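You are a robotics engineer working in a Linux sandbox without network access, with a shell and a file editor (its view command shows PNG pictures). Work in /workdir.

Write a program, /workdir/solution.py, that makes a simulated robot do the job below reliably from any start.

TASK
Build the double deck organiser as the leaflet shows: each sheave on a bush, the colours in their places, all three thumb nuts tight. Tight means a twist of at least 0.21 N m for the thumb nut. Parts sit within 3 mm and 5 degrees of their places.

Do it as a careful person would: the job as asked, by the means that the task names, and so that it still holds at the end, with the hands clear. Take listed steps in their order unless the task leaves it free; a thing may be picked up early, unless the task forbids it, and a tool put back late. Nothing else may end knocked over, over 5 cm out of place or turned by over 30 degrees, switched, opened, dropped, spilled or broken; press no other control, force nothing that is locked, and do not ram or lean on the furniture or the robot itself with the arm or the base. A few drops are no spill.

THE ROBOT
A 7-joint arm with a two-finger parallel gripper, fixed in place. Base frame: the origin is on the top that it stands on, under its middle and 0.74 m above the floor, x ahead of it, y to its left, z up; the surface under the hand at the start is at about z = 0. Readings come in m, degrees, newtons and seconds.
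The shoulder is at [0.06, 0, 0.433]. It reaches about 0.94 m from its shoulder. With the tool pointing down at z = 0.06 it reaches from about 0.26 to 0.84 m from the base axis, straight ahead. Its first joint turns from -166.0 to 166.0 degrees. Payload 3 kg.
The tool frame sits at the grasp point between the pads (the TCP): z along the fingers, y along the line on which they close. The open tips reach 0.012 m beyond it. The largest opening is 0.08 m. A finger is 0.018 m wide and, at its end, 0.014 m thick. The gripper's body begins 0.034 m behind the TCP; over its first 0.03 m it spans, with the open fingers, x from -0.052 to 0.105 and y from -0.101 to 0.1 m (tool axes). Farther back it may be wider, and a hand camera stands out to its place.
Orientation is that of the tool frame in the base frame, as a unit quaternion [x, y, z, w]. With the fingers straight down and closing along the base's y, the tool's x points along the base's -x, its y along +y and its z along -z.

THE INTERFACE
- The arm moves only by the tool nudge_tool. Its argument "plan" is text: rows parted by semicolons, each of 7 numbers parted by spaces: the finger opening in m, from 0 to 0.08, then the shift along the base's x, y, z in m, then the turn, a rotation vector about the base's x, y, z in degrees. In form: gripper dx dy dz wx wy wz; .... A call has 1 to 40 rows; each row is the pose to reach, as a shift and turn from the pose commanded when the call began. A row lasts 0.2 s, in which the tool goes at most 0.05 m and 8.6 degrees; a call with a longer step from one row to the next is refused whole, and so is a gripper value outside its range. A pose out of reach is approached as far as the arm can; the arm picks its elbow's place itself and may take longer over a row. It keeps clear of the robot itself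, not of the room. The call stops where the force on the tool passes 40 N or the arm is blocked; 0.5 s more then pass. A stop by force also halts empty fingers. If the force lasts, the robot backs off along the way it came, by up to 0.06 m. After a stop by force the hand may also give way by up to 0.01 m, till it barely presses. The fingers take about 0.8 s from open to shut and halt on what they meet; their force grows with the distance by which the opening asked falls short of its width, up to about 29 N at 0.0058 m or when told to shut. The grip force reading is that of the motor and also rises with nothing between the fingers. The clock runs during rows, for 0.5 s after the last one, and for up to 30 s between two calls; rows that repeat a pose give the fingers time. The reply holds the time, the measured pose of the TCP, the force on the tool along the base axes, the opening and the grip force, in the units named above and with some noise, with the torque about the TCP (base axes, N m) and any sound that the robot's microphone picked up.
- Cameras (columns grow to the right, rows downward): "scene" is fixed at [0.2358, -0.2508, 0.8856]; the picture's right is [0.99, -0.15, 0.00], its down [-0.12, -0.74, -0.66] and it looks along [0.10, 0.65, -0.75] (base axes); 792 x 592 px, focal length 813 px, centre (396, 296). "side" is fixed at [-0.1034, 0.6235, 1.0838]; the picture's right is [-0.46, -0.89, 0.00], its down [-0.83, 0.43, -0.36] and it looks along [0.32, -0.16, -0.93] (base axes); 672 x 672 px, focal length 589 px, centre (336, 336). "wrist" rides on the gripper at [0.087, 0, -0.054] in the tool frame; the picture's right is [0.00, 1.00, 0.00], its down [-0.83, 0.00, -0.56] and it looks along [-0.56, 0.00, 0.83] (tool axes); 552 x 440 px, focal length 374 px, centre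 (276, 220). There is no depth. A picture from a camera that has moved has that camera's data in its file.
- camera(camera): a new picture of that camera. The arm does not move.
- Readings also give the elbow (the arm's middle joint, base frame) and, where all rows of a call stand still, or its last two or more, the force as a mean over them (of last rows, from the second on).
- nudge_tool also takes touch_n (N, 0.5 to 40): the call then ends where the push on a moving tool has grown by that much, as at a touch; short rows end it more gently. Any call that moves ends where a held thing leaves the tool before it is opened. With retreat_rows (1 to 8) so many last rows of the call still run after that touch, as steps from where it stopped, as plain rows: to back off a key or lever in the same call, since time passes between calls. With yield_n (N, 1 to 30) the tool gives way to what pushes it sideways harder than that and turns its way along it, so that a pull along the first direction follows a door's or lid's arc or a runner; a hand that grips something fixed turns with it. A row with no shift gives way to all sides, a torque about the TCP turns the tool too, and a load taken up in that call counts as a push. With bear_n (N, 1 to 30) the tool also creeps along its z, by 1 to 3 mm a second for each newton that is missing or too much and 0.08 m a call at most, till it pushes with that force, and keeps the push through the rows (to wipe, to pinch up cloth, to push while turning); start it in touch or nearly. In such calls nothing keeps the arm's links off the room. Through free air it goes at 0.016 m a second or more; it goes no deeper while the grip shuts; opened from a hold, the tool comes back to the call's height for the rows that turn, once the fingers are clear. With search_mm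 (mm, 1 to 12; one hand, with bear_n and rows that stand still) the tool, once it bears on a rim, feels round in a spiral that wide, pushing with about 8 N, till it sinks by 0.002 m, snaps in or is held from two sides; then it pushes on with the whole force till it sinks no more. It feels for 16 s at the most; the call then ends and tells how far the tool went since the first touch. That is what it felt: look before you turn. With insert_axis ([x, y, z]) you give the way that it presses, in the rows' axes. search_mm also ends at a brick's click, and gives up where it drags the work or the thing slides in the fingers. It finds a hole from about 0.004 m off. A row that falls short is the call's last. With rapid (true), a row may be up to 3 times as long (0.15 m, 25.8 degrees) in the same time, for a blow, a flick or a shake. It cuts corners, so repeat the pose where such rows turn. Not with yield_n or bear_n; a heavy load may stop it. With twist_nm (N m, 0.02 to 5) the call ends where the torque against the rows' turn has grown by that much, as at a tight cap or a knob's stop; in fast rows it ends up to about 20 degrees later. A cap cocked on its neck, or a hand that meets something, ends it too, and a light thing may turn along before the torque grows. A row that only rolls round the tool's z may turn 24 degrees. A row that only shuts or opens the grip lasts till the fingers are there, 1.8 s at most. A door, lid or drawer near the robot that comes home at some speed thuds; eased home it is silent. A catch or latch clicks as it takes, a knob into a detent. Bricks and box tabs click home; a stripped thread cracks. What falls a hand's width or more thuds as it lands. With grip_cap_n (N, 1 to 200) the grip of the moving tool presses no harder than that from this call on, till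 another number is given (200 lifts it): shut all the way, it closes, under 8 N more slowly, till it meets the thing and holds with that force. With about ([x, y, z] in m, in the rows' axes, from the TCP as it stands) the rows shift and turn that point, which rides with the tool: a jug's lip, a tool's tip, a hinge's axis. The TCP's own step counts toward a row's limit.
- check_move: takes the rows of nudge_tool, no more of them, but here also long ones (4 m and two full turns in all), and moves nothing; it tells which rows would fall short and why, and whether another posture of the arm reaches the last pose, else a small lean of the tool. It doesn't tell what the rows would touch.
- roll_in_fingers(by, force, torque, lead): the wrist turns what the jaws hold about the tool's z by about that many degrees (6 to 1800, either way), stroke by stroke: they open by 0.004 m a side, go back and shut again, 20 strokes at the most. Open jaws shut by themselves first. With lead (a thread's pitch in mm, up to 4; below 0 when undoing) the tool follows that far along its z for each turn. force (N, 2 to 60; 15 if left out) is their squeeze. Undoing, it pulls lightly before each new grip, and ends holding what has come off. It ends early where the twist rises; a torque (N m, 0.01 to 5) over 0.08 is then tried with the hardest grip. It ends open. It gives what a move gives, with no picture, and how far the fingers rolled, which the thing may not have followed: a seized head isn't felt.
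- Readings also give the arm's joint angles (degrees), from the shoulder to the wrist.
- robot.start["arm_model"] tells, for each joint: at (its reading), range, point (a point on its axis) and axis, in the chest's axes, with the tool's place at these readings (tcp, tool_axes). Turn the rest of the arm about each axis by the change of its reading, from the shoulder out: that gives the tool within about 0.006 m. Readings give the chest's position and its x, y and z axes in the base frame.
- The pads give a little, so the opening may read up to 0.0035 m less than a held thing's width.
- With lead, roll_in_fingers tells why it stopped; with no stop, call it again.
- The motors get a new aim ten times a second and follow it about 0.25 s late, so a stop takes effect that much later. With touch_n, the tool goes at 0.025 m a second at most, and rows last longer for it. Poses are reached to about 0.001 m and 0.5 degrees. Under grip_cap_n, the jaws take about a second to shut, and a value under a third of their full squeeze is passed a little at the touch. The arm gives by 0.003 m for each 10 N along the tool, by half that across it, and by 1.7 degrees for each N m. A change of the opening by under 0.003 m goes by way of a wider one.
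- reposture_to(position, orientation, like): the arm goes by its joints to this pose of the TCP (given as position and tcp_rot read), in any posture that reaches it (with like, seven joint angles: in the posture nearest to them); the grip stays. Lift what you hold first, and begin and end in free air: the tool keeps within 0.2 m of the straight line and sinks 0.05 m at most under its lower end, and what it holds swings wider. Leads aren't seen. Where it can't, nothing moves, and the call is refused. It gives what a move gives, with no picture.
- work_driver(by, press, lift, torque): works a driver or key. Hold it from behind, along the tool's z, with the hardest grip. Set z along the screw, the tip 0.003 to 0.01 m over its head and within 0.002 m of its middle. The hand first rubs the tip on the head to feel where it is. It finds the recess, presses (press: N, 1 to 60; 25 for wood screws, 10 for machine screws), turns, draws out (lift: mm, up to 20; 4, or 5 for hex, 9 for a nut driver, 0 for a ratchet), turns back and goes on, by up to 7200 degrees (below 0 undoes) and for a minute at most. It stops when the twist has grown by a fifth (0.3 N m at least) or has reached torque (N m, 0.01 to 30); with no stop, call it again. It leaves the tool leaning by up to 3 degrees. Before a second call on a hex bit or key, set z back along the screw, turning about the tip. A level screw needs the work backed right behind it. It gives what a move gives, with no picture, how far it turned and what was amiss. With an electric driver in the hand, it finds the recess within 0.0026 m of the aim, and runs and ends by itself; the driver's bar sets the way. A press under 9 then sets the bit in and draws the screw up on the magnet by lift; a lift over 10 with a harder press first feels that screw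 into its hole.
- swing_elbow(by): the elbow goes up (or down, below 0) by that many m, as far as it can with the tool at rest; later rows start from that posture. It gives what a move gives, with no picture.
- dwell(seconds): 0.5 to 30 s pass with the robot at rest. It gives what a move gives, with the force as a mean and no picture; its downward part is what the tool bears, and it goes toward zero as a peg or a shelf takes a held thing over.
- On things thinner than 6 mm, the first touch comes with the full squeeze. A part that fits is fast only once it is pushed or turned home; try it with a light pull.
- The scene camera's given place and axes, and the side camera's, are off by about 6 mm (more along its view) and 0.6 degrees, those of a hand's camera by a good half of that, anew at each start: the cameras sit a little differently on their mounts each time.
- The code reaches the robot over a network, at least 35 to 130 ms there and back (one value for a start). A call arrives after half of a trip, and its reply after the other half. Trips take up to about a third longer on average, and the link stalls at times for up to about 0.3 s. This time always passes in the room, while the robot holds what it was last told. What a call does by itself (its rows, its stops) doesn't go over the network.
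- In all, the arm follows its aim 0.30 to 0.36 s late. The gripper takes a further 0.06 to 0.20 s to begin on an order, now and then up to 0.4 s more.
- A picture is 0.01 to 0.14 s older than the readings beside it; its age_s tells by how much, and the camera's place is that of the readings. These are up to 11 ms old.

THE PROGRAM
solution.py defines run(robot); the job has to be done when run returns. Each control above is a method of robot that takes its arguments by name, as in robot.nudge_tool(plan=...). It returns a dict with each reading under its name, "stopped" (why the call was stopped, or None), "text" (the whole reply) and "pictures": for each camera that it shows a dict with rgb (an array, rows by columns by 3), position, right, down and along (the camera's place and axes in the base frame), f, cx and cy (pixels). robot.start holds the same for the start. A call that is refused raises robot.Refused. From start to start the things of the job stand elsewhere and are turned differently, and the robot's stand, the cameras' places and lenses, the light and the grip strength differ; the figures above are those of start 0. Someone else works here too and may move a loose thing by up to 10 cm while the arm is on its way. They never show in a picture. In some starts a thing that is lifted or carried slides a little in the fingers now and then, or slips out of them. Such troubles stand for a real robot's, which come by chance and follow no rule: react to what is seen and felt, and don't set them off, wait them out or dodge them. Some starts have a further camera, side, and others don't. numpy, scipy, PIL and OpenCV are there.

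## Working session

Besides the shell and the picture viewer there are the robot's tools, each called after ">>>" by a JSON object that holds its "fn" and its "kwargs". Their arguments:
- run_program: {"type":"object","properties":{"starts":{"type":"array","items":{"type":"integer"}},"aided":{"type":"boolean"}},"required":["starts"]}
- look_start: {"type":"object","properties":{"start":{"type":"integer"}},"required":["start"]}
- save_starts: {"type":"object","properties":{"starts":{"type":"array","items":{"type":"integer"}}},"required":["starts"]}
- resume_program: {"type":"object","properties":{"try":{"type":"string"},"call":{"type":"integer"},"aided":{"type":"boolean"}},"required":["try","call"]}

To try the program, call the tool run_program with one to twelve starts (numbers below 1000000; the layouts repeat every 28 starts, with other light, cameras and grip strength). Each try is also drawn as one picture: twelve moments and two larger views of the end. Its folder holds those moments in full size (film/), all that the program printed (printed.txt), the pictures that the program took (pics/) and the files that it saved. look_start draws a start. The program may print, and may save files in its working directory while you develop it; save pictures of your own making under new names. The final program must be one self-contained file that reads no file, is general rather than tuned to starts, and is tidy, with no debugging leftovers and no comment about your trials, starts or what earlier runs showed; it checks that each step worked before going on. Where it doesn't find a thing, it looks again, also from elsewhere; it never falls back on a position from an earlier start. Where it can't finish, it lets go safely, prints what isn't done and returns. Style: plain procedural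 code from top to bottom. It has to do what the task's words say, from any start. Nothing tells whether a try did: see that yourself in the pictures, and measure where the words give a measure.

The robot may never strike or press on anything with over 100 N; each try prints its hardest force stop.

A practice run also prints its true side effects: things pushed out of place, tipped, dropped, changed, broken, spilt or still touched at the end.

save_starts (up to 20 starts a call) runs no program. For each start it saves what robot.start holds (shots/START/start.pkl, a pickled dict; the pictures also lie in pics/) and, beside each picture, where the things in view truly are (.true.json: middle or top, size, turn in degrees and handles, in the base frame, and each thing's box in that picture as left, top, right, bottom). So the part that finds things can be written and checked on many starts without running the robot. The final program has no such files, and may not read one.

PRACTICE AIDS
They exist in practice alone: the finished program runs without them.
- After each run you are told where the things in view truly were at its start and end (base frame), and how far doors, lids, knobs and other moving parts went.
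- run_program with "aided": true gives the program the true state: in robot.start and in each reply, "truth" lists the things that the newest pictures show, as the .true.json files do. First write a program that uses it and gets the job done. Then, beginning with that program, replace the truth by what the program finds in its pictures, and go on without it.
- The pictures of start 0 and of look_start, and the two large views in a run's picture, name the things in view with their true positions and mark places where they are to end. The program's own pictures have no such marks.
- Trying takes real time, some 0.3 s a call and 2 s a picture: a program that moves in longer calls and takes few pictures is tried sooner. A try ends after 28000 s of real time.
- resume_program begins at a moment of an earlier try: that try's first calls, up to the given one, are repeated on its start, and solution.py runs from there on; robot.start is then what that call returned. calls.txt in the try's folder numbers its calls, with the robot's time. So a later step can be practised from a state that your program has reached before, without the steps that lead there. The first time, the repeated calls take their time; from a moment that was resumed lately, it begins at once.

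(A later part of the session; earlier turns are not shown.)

>>> {"fn": "run_program", "kwargs": {"starts": [0], "aided": true}}

```text
start 0: the program ran to its end; ended at 130 s after 85 calls; force stops 1, the hardest at 52 N; side effects: none; picture: runs/005_start0/film.png
truly, at the start (base frame, m): axle bush middle [0.061, 0.574, 0.008], turned 21.0 degrees; red sheave middle [0.236, 0.342, 0.007], turned -104.0 degrees; axle bush middle [0.335, 0.692, 0.008], turned -141.0 degrees; white sheave middle [0.529, 0.153, 0.007], turned 35.0 degrees; axle bush middle [0.436, 0.439, 0.008], turned 156.0 degrees; green sheave middle [0.065, 0.437, 0.007], turned 167.0 degrees; middle plate middle [0.19, 0.501, 0.017], turned -90.0 degrees; axle bush middle [0.39, 0.678, 0.008], turned 3.0 degrees; yellow sheave middle [0.226, 0.195, 0.007], turned -13.0 degrees; axle bush middle [0.205, 0.664, 0.008], turned 20.0 degrees; blue sheave middle [0.337, 0.225, 0.007], turned 124.0 degrees; axle bush middle [0.396, 0.627, 0.008], turned -69.0 degrees; black sheave middle [0.14, 0.304, 0.007], turned -123.0 degrees; cover plate middle [0.264, 0.5, 0.017], turned -90.0 degrees; thumb nut middle [0.284, 0.668, 0.008], turned 70.0 degrees; thumb nut middle [0.413, 0.251, 0.008], turned -103.0 degrees
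truly, at the end (base frame, m): axle bush middle [0.061, 0.575, 0.008], turned 22.0 degrees; red sheave middle [0.235, 0.342, 0.007], turned -104.0 degrees; axle bush middle [0.335, 0.692, 0.008], turned -141.0 degrees; white sheave middle [0.529, 0.153, 0.007], turned 35.0 degrees; axle bush middle [0.436, 0.439, 0.008], turned 156.0 degrees; green sheave middle [0.065, 0.436, 0.007], turned 167.0 degrees; middle plate middle [0.19, 0.501, 0.017], turned -90.0 degrees; axle bush middle [0.39, 0.678, 0.008], turned 3.0 degrees; yellow sheave middle [0.226, 0.195, 0.007], turned -13.0 degrees; axle bush middle [0.183, 0.67, 0.01], turned 87.0 degrees; blue sheave middle [0.337, 0.225, 0.007], turned 124.0 degrees; axle bush middle [0.396, 0.627, 0.008], turned -69.0 degrees; black sheave middle [0.14, 0.304, 0.007], turned -123.0 degrees; cover plate middle [0.264, 0.5, 0.017], turned -90.0 degrees; thumb nut middle [0.284, 0.668, 0.008], turned 71.0 degrees; thumb nut middle [0.413, 0.251, 0.008], turned -103.0 degrees
he arm can': "row 1 (row 1: the arm would meet the robot's body; short by 0.028 m and 0.0 degrees)", 'stops so far': '1, the hardest at 52 N'} black sheave [0.14, 0.304, 0.007] 0
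go [0.14  0.304 0.02 ] 119.8 [0.1392, 0.3031, 0.07] 0.0001 23.1 [-0.7, -0.5, 0.8] None {'out of reach, approached as far as the arm can': "row 1 (row 1: the arm would meet the robot's body; short by 0.017 m and 0.0 degrees)", 'stops so far': '1, the hardest at 52 N'} black sheave [0.14, 0.304, 0.007] 0
go [0.14  0.304 0.03 ] 120.8 [0.1392, 0.3031, 0.07] 0.0001 23.1 [0.1, 0.7, -0.4] None {'out of reach, approached as far as the arm can': "row 1 (row 1: the arm would meet the robot's body; short by 0.013 m and 0.0 degrees)", 'stops so far': '1, the hardest at 52 N'} black sheave [0.14, 0.304, 0.007] 0
go [0.14  0.304 0.05 ] 121.7 [0.1392, 0.3031, 0.07] 0.0001 22.3 [-1.2, 0.2, 0.6] None {'out of reach, approached as far as the arm can': "row 1 (row 1: the arm would meet the robot's body; short by 0.009 m and 0.0 degrees)", 'stops so far': '1, the hardest at 52 N'} black sheave [0.14, 0.304, 0.007] 0
go [0.14  0.304 0.08 ] 123.1 [0.1403, 0.3029, 0.0802] 0.0001 22.6 [-0.3, 0.0, -0.2] None {'stops so far': '1, the hardest at 52 N'} black sheave [0.14, 0.304, 0.007] 0
go [0.14  0.304 0.13 ] 124.9 [0.1395, 0.3048, 0.1291] 0.0001 22.9 [0.2, 0.6, 0.0] None {'stops so far': '1, the hardest at 52 N'} black sheave [0.14, 0.304, 0.007] 0
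go [0.14  0.304 0.03 ] 126.1 [0.1405, 0.3051, 0.0701] 0.0001 22.6 [0.6, 0.0, 0.3] None {'out of reach, approached as far as the arm can': "row 2 (row 2: the arm would meet the robot's body; short by 0.007 m and 0.0 degrees)", 'stops so far': '1, the hardest at 52 N'} black sheave [0.14, 0.304, 0.007] 0
go [0.14  0.304 0.015] 127.1 [0.1403, 0.3052, 0.07] 0.0001 22.9 [0.0, 0.1, 0.3] None {'out of reach, approached as far as the arm can': "row 1 (row 1: the arm would meet the robot's body; short by 0.028 m and 0.0 degrees)", 'stops so far': '1, the hardest at 52 N'} black sheave [0.14, 0.304, 0.007] 0
go [0.14  0.304 0.015] 128.7 [0.1403, 0.3052, 0.0699] 0.0749 0.0 [-0.3, -0.3, -0.1] None {'out of reach, approached as far as the arm can': "row 1 (row 1: the arm would meet the robot's body; short by 0.028 m and 0.0 degrees)", 'stops so far': '1, the hardest at 52 N'} black sheave [0.14, 0.304, 0.007] 0
go [0.14  0.304 0.13 ] 130.3 [0.1407, 0.304, 0.1304] 0.0749 0.1 [0.1, -0.6, 0.0] None {'stops so far': '1, the hardest at 52 N'} black sheave [0.14, 0.304, 0.007] 0
```

```bash
cd /workdir; cat runs/005*/printed.txt | cut -c1-220
```

```text
go [0.061 0.574 0.13 ] 2.4 [0.0614, 0.5728, 0.1302] 0.0799 0.1 [0.6, 0.7, -0.3] None {} axle bush [0.061, 0.574, 0.008] 0
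go [0.061 0.574 0.13 ] 3.8 [0.0611, 0.5741, 0.1304] 0.0399 0.1 [1.1, -0.9, 0.1] None {} axle bush [0.061, 0.574, 0.008] 0
go [0.061 0.574 0.03 ] 5.6 [0.0616, 0.5749, 0.0285] 0.0399 0.0 [-0.3, 0.8, -0.5] None {} axle bush [0.061, 0.574, 0.008] 0
go [0.061 0.574 0.014] 6.9 [0.0603, 0.5744, 0.0141] 0.0399 0.0 [0.2, -0.4, 1.3] None {} axle bush [0.061, 0.574, 0.008] 0
go [0.061 0.574 0.014] 8.7 [0.0615, 0.5742, 0.0139] 0.0192 28.9 [0.4, -0.5, -0.2] None {} axle bush [0.062, 0.574, 0.008] 0
go [0.061 0.574 0.02 ] 10.1 [0.0612, 0.5733, 0.0204] 0.0192 29.5 [0.4, -0.1, 0.1] None {} axle bush [0.062, 0.574, 0.014] 0
go [0.061 0.574 0.03 ] 11.4 [0.0603, 0.5748, 0.0295] 0.0192 29.5 [0.6, 0.1, -1.4] None {} axle bush [0.061, 0.575, 0.023] 0
go [0.061 0.574 0.05 ] 13.0 [0.061, 0.5736, 0.0505] 0.0192 28.8 [0.8, -0.4, -0.7] None {} axle bush [0.061, 0.574, 0.044] 0
go [0.061 0.574 0.08 ] 14.6 [0.0614, 0.575, 0.0801] 0.0192 28.9 [-0.3, 0.4, -0.1] None {} axle bush [0.062, 0.575, 0.074] 0
go [0.061 0.574 0.13 ] 16.4 [0.0611, 0.5723, 0.1301] 0.0192 29.0 [0.3, -0.2, -0.4] None {} axle bush [0.061, 0.573, 0.124] 0
go [0.061 0.574 0.03 ] 18.2 [0.0606, 0.5736, 0.0293] 0.0192 28.9 [-0.1, 0.2, -0.7] None {} axle bush [0.061, 0.574, 0.023] 0
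go [0.061 0.574 0.015] 19.6 [0.0605, 0.5744, 0.0154] 0.0192 29.1 [-0.2, -0.2, -0.7] None {} axle bush [0.061, 0.575, 0.009] 0
go [0.061 0.574 0.015] 21.0 [0.0614, 0.5745, 0.0154] 0.0398 0.0 [0.1, -0.6, 0.4] None {} axle bush [0.061, 0.575, 0.008] 0
go [0.061 0.574 0.13 ] 22.7 [0.0578, 0.5752, 0.1307] 0.0398 0.0 [-0.3, -0.3, 0.8] None {} axle bush [0.061, 0.575, 0.008] 0
go [0.205 0.664 0.13 ] 26.3 [0.2088, 0.6632, 0.1296] 0.0398 0.1 [-0.4, 0.5, 0.6] None {} axle bush [0.205, 0.664, 0.008] 0
go [0.205 0.664 0.03 ] 28.1 [0.2051, 0.6641, 0.03] 0.0398 0.1 [0.1, 0.8, -0.2] None {} axle bush [0.205, 0.664, 0.008] 0
go [0.205 0.664 0.014] 29.4 [0.2041, 0.6643, 0.0138] 0.0398 0.1 [0.3, 0.4, 0.7] None {} axle bush [0.205, 0.664, 0.008] 0
go [0.205 0.664 0.014] 31.2 [0.2053, 0.664, 0.0141] 0.0189 29.1 [0.5, 0.5, 0.3] None {} axle bush [0.205, 0.664, 0.008] 0
go [0.205 0.664 0.02 ] 32.6 [0.2049, 0.6642, 0.0202] 0.0189 28.7 [0.1, -0.4, 0.0] None {} axle bush [0.205, 0.663, 0.014] 0
go [0.205 0.664 0.03 ] 34.0 [0.2051, 0.6631, 0.03] 0.0189 28.7 [-0.2, -0.1, -0.7] None {} axle bush [0.205, 0.662, 0.024] 0
go [0.205 0.664 0.05 ] 36.0 [0.205, 0.6632, 0.0493] 0.0 21.8 [0.1, -0.1, -0.2] stopped in row 4: the held thing left the tool; the commanded pose is now the measured one {'stopped in row 4': 'the held thing left the tool
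go [0.205 0.664 0.08 ] 37.6 [0.2044, 0.6639, 0.0796] 0.0 22.1 [0.0, -0.9, 0.4] None {} axle bush [0.193, 0.668, 0.01] 90
go [0.205 0.664 0.13 ] 39.4 [0.206, 0.6647, 0.1306] 0.0 21.6 [-0.3, 0.2, 0.1] None {} axle bush [0.193, 0.668, 0.01] 90
go [0.205 0.664 0.03 ] 41.2 [0.2039, 0.6632, 0.0316] 0.0 21.0 [-0.1, 0.0, 0.7] None {} axle bush [0.193, 0.668, 0.01] 90
go [0.205 0.664 0.015] 42.6 [0.2046, 0.673, 0.0314] 0.0 21.4 [-2.5, 4.7, 28.1] None {} axle bush [0.193, 0.673, 0.01] 90
go [0.205 0.664 0.015] 43.6 [0.2103, 0.67, 0.031] 0.0301 0.8 [-0.9, -1.4, 5.6] stopped in row 3: the force on the tool passed its limit at 52 N (the readings are from after the stop); the commanded pose is now the measur
go [0.205 0.664 0.13 ] 45.4 [0.2045, 0.6638, 0.1303] 0.04 0.1 [0.6, 0.6, 0.2] None {'stops so far': '1, the hardest at 52 N'} axle bush [0.183, 0.67, 0.01] 90
go [0.065 0.437 0.13 ] 49.0 [0.0661, 0.4379, 0.1285] 0.0751 0.2 [0.0, 0.5, 0.3] None {'stops so far': '1, the hardest at 52 N'} green sheave [0.065, 0.437, 0.007] 0
go [0.065 0.437 0.03 ] 50.7 [0.0648, 0.4385, 0.0298] 0.0751 0.0 [-0.4, 0.3, -0.1] None {'stops so far': '1, the hardest at 52 N'} green sheave [0.065, 0.437, 0.007] 0
go [0.065 0.437 0.014] 52.1 [0.0649, 0.4362, 0.0137] 0.0751 0.0 [-0.2, 0.1, 0.3] None {'stops so far': '1, the hardest at 52 N'} green sheave [0.065, 0.437, 0.007] 0
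go [0.065 0.437 0.014] 53.9 [0.0645, 0.4373, 0.0141] 0.0486 28.6 [0.2, 0.3, 0.8] None {'stops so far': '1, the hardest at 52 N'} green sheave [0.065, 0.437, 0.007] 0
go [0.065 0.437 0.02 ] 55.2 [0.0653, 0.4363, 0.0209] 0.0486 28.8 [0.5, 0.1, 0.0] None {'stops so far': '1, the hardest at 52 N'} green sheave [0.066, 0.436, 0.014] 0
go [0.065 0.437 0.03 ] 56.6 [0.065, 0.4376, 0.0301] 0.0486 29.1 [0.5, 1.8, -0.7] None {'stops so far': '1, the hardest at 52 N'} green sheave [0.065, 0.438, 0.023] 0
go [0.065 0.437 0.05 ] 58.0 [0.0649, 0.4365, 0.0497] 0.0488 28.6 [0.1, 0.3, -0.2] None {'stops so far': '1, the hardest at 52 N'} green sheave [0.065, 0.437, 0.043] 0
go [0.065 0.437 0.08 ] 59.5 [0.066, 0.437, 0.0805] 0.0488 28.7 [0.6, 0.3, 0.2] None {'stops so far': '1, the hardest at 52 N'} green sheave [0.066, 0.437, 0.073] 0
go [0.065 0.437 0.13 ] 61.3 [0.0635, 0.4361, 0.1308] 0.0488 28.8 [-1.0, -0.2, -0.2] None {'stops so far': '1, the hardest at 52 N'} green sheave [0.064, 0.436, 0.124] 0
go [0.065 0.437 0.03 ] 63.2 [0.0665, 0.4381, 0.029] 0.0486 28.5 [-0.8, 0.7, -0.5] None {'stops so far': '1, the hardest at 52 N'} green sheave [0.067, 0.438, 0.022] 0
go [0.065 0.437 0.015] 64.6 [0.0645, 0.4361, 0.0146] 0.0486 29.2 [-0.5, -0.3, -1.1] None {'stops so far': '1, the hardest at 52 N'} green sheave [0.065, 0.436, 0.008] 0
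go [0.065 0.437 0.015] 66.0 [0.0649, 0.4374, 0.0147] 0.0747 0.2 [0.1, -0.4, 0.0] None {'stops so far': '1, the hardest at 52 N'} green sheave [0.065, 0.436, 0.007] 0
go [0.065 0.437 0.13 ] 67.7 [0.065, 0.4375, 0.131] 0.0747 0.0 [0.1, -0.2, 0.0] None {'stops so far': '1, the hardest at 52 N'} green sheave [0.065, 0.436, 0.007] 0
go [0.284 0.668 0.13 ] 71.3 [0.2839, 0.6683, 0.1291] 0.0498 0.1 [0.0, -0.3, -0.5] None {'stops so far': '1, the hardest at 52 N'} thumb nut [0.284, 0.668, 0.008] 0
go [0.284 0.668 0.03 ] 73.1 [0.284, 0.666, 0.0319] 0.0498 0.0 [0.4, 0.3, -1.1] None {'stops so far': '1, the hardest at 52 N'} thumb nut [0.284, 0.668, 0.008] 0
go [0.284 0.668 0.014] 74.4 [0.2835, 0.6686, 0.0144] 0.0498 0.0 [1.0, 0.0, 0.2] None {'stops so far': '1, the hardest at 52 N'} thumb nut [0.284, 0.668, 0.008] 0
go [0.284 0.668 0.014] 76.2 [0.2836, 0.6679, 0.0143] 0.027 28.5 [-1.7, 1.0, 2.3] None {'stops so far': '1, the hardest at 52 N'} thumb nut [0.283, 0.668, 0.008] 0
go [0.284 0.668 0.02 ] 77.6 [0.2846, 0.6678, 0.0187] 0.027 28.6 [0.3, -0.1, -0.4] None {'stops so far': '1, the hardest at 52 N'} thumb nut [0.285, 0.667, 0.012] 0
go [0.284 0.668 0.03 ] 78.9 [0.283, 0.6679, 0.0301] 0.027 28.9 [-0.3, -0.4, -0.3] None {'stops so far': '1, the hardest at 52 N'} thumb nut [0.283, 0.668, 0.023] 0
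go [0.284 0.668 0.05 ] 80.3 [0.2848, 0.669, 0.0511] 0.027 28.5 [-0.5, -0.1, -0.9] None {'stops so far': '1, the hardest at 52 N'} thumb nut [0.285, 0.669, 0.044] 0
go [0.284 0.668 0.08 ] 81.9 [0.284, 0.6669, 0.0801] 0.027 29.2 [-0.7, 0.4, -0.4] None {'stops so far': '1, the hardest at 52 N'} thumb nut [0.284, 0.667, 0.073] 0
go [0.284 0.668 0.13 ] 83.7 [0.2848, 0.6685, 0.1293] 0.027 28.8 [-0.5, 0.4, 0.1] None {'stops so far': '1, the hardest at 52 N'} thumb nut [0.285, 0.668, 0.122] 0
go [0.284 0.668 0.03 ] 85.5 [0.284, 0.6684, 0.0266] 0.027 28.6 [0.3, -0.1, -0.7] None {'stops so far': '1, the hardest at 52 N'} thumb nut [0.284, 0.668, 0.02] 0
go [0.284 0.668 0.015] 86.9 [0.2839, 0.6683, 0.0161] 0.027 29.1 [0.9, 0.3, -0.1] None {'stops so far': '1, the hardest at 52 N'} thumb nut [0.284, 0.668, 0.009] 0
go [0.284 0.668 0.015] 88.3 [0.284, 0.6682, 0.015] 0.0498 0.1 [-0.1, -0.1, -0.6] None {'stops so far': '1, the hardest at 52 N'} thumb nut [0.284, 0.668, 0.008] 0
go [0.284 0.668 0.13 ] 90.0 [0.2824, 0.6693, 0.1314] 0.0498 0.0 [-0.2, -0.3, 0.8] None {'stops so far': '1, the hardest at 52 N'} thumb nut [0.284, 0.668, 0.008] 0
go [0.236 0.342 0.13 ] 93.6 [0.2371, 0.3393, 0.1299] 0.0749 0.0 [0.4, -0.4, 0.2] None {'stops so far': '1, the hardest at 52 N'} red sheave [0.236, 0.342, 0.007] 0
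go [0.236 0.342 0.03 ] 95.4 [0.2362, 0.3433, 0.0304] 0.0749 0.0 [-0.7, 0.1, -0.7] None {'stops so far': '1, the hardest at 52 N'} red sheave [0.236, 0.342, 0.007] 0
go [0.236 0.342 0.014] 96.8 [0.236, 0.3423, 0.0144] 0.0749 0.1 [0.0, 0.4, 1.1] None {'stops so far': '1, the hardest at 52 N'} red sheave [0.236, 0.342, 0.007] 0
go [0.236 0.342 0.014] 99.2 [0.2367, 0.342, 0.0138] 0.0489 29.0 [0.2, 0.8, 0.8] None {'stops so far': '1, the hardest at 52 N'} red sheave [0.236, 0.342, 0.007] 0
go [0.236 0.342 0.02 ] 100.6 [0.2353, 0.3419, 0.0201] 0.0489 29.1 [-0.7, 0.5, 0.7] None {'stops so far': '1, the hardest at 52 N'} red sheave [0.235, 0.342, 0.013] 0
go [0.236 0.342 0.03 ] 101.9 [0.236, 0.3417, 0.0299] 0.0489 29.1 [0.9, 0.3, -1.0] None {'stops so far': '1, the hardest at 52 N'} red sheave [0.236, 0.342, 0.023] 0
go [0.236 0.342 0.05 ] 103.5 [0.2362, 0.3416, 0.0491] 0.0489 29.1 [0.7, 0.6, -0.7] None {'stops so far': '1, the hardest at 52 N'} red sheave [0.236, 0.342, 0.042] 0
go [0.236 0.342 0.08 ] 105.1 [0.2354, 0.343, 0.0805] 0.0489 28.9 [-0.3, 0.4, -0.7] None {'stops so far': '1, the hardest at 52 N'} red sheave [0.235, 0.343, 0.074] 0
go [0.236 0.342 0.13 ] 106.8 [0.235, 0.3403, 0.1295] 0.0489 29.4 [0.5, 0.1, -0.5] None {'stops so far': '1, the hardest at 52 N'} red sheave [0.235, 0.34, 0.123] 1
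go [0.236 0.342 0.03 ] 108.7 [0.2365, 0.3425, 0.0298] 0.0489 29.4 [0.2, 0.7, 0.1] None {'stops so far': '1, the hardest at 52 N'} red sheave [0.236, 0.343, 0.023] 0
go [0.236 0.342 0.015] 110.1 [0.2353, 0.3417, 0.0152] 0.0489 29.0 [-0.9, 0.6, -0.6] None {'stops so far': '1, the hardest at 52 N'} red sheave [0.235, 0.342, 0.008] 0
go [0.236 0.342 0.015] 111.5 [0.2374, 0.3425, 0.0151] 0.0747 0.0 [-1.1, 0.1, -0.7] None {'stops so far': '1, the hardest at 52 N'} red sheave [0.235, 0.342, 0.007] 0
go [0.236 0.342 0.13 ] 113.2 [0.237, 0.3423, 0.1302] 0.0747 0.1 [0.1, 0.9, 0.9] None {'stops so far': '1, the hardest at 52 N'} red sheave [0.235, 0.342, 0.007] 0
go [0.14  0.304 0.13 ] 115.0 [0.141, 0.3048, 0.1291] 0.0747 0.0 [1.0, 0.9, 0.3] None {'stops so far': '1, the hardest at 52 N'} black sheave [0.14, 0.304, 0.007] 0
go [0.14  0.304 0.03 ] 116.2 [0.1392, 0.3032, 0.0705] 0.0747 0.0 [-0.8, -0.1, -0.1] None {'out of reach, approached as far as the arm can': "row 2 (row 2: the arm would meet the robot's body; short by 0.005 m and 0.0 deg
go [0.14  0.304 0.014] 117.2 [0.1392, 0.3031, 0.07] 0.0747 0.1 [-0.2, -0.5, -0.7] None {'out of reach, approached as far as the arm can': "row 1 (row 1: the arm would meet the robot's body; short by 0.029 m and 0.0 degre
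go [0.14  0.304 0.014] 118.8 [0.1392, 0.3031, 0.07] 0.0001 22.8 [-0.3, -0.5, 0.4] None {'out of reach, approached as far as the arm can': "row 1 (row 1: the arm would meet the robot's body; short by 0.028 m and 0.0 degre
go [0.14  0.304 0.02 ] 119.8 [0.1392, 0.3031, 0.07] 0.0001 23.1 [-0.7, -0.5, 0.8] None {'out of reach, approached as far as the arm can': "row 1 (row 1: the arm would meet the robot's body; short by 0.017 m and 0.0 degre
go [0.14  0.304 0.03 ] 120.8 [0.1392, 0.3031, 0.07] 0.0001 23.1 [0.1, 0.7, -0.4] None {'out of reach, approached as far as the arm can': "row 1 (row 1: the arm would meet the robot's body; short by 0.013 m and 0.0 degree
go [0.14  0.304 0.05 ] 121.7 [0.1392, 0.3031, 0.07] 0.0001 22.3 [-1.2, 0.2, 0.6] None {'out of reach, approached as far as the arm can': "row 1 (row 1: the arm would meet the robot's body; short by 0.009 m and 0.0 degree
go [0.14  0.304 0.08 ] 123.1 [0.1403, 0.3029, 0.0802] 0.0001 22.6 [-0.3, 0.0, -0.2] None {'stops so far': '1, the hardest at 52 N'} black sheave [0.14, 0.304, 0.007] 0
go [0.14  0.304 0.13 ] 124.9 [0.1395, 0.3048, 0.1291] 0.0001 22.9 [0.2, 0.6, 0.0] None {'stops so far': '1, the hardest at 52 N'} black sheave [0.14, 0.304, 0.007] 0
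go [0.14  0.304 0.03 ] 126.1 [0.1405, 0.3051, 0.0701] 0.0001 22.6 [0.6, 0.0, 0.3] None {'out of reach, approached as far as the arm can': "row 2 (row 2: the arm would meet the robot's body; short by 0.007 m and 0.0 degre
go [0.14  0.304 0.015] 127.1 [0.1403, 0.3052, 0.07] 0.0001 22.9 [0.0, 0.1, 0.3] None {'out of reach, approached as far as the arm can': "row 1 (row 1: the arm would meet the robot's body; short by 0.028 m and 0.0 degrees
go [0.14  0.304 0.015] 128.7 [0.1403, 0.3052, 0.0699] 0.0749 0.0 [-0.3, -0.3, -0.1] None {'out of reach, approached as far as the arm can': "row 1 (row 1: the arm would meet the robot's body; short by 0.028 m and 0.0 deg
go [0.14  0.304 0.13 ] 130.3 [0.1407, 0.304, 0.1304] 0.0749 0.1 [0.1, -0.6, 0.0] None {'stops so far': '1, the hardest at 52 N'} black sheave [0.14, 0.304, 0.007] 0
```

```bash
cd /workdir; cat > solution.py <<'E'
import numpy as np, time, pickle
from scipy.spatial.transform import Rotation as Rot
def run(robot):
    st={'r':robot.start}
    T=robot.start['truth']
    if not any(t['name']=='middle plate' for t in T) or not any(t['name']=='cover plate' for t in T):
        print('no plates'); return
    m=[t for t in T if t['name']=='middle plate'][0]; c=[t for t in T if t['name']=='cover plate'][0]
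    f=np.array(c['centre'])-m['centre']; f/=np.linalg.norm(f); l=np.array([-f[1],f[0],0]); o=np.array(c['centre']); o[2]=0
    y0=np.degrees(np.arctan2(f[1],f[0]))
    def down(yaw,tilt=0): return Rot.from_euler('z',yaw+y0,degrees=True)*Rot.from_euler('y',tilt,degrees=True)*Rot.from_quat([0,1,0,0])
    def go(p,R,g=0.08,step=0.04,hold=4,**k):
        p=o+f*p[0]+l*p[1]+[0,0,p[2]]
        r=st['r']; d=np.array(p)-r['position']; w=(R*Rot.from_quat(r['tcp_rot']).inv()).as_rotvec(degrees=True)
        n=int(max(1,np.ceil(np.linalg.norm(d)/step),np.ceil(np.linalg.norm(w)/8)))
        rows=[f"{g} "+" ".join(f"{v:.5f}" for v in np.r_[d,w]*min(1,(i+1)/n)) for i in range(n+hold)]
        r=st['r']=robot.nudge_tool(plan=";".join(rows),**k)
        print('go',np.round(p,4),r['clock'],r['position'],r['joint angles'],r['stopped'],{k:v for k,v in r.items() if k not in robot.start and k not in ('mean force',)})
    log=[]
    def pic(c='wrist'):
        r=robot.camera(camera=c); log.append((st['r'],r))
    go([-0.05,0,0.38],down(0)); pic(); pic('scene'); pic('side')
    go([0.0,0.05,0.38],down(0,25)); pic()
    go([0.0,-0.2,0.38],down(0,25)); pic()
    go([-0.15,0.05,0.38],down(0,25)); pic()
    go([-0.12,-0.1,0.38],down(0,25)); pic()
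    go([0.1,-0.15,0.3],down(0,0)); pic()
    go([0.1,0.0,0.25],down(0,0)); pic()
    go([0.11,-0.02,0.15],down(0,0)); pic()
    go([0.11,-0.02,0.16],down(45,0)); pic()
    go([0.11,-0.02,0.16],down(90,0)); pic()
    go([0.11,-0.02,0.2],down(90,20)); pic()
    go([0.11,-0.02,0.2],down(0,20)); pic()
    go([0.11,-0.02,0.16],down(-45,0)); pic()
    go([0.11,-0.02,0.16],down(-90,0)); pic(); pic('scene'); pic('side')
    pickle.dump(log,open('log.pkl','wb'))
E
```

```text
(no output)
```

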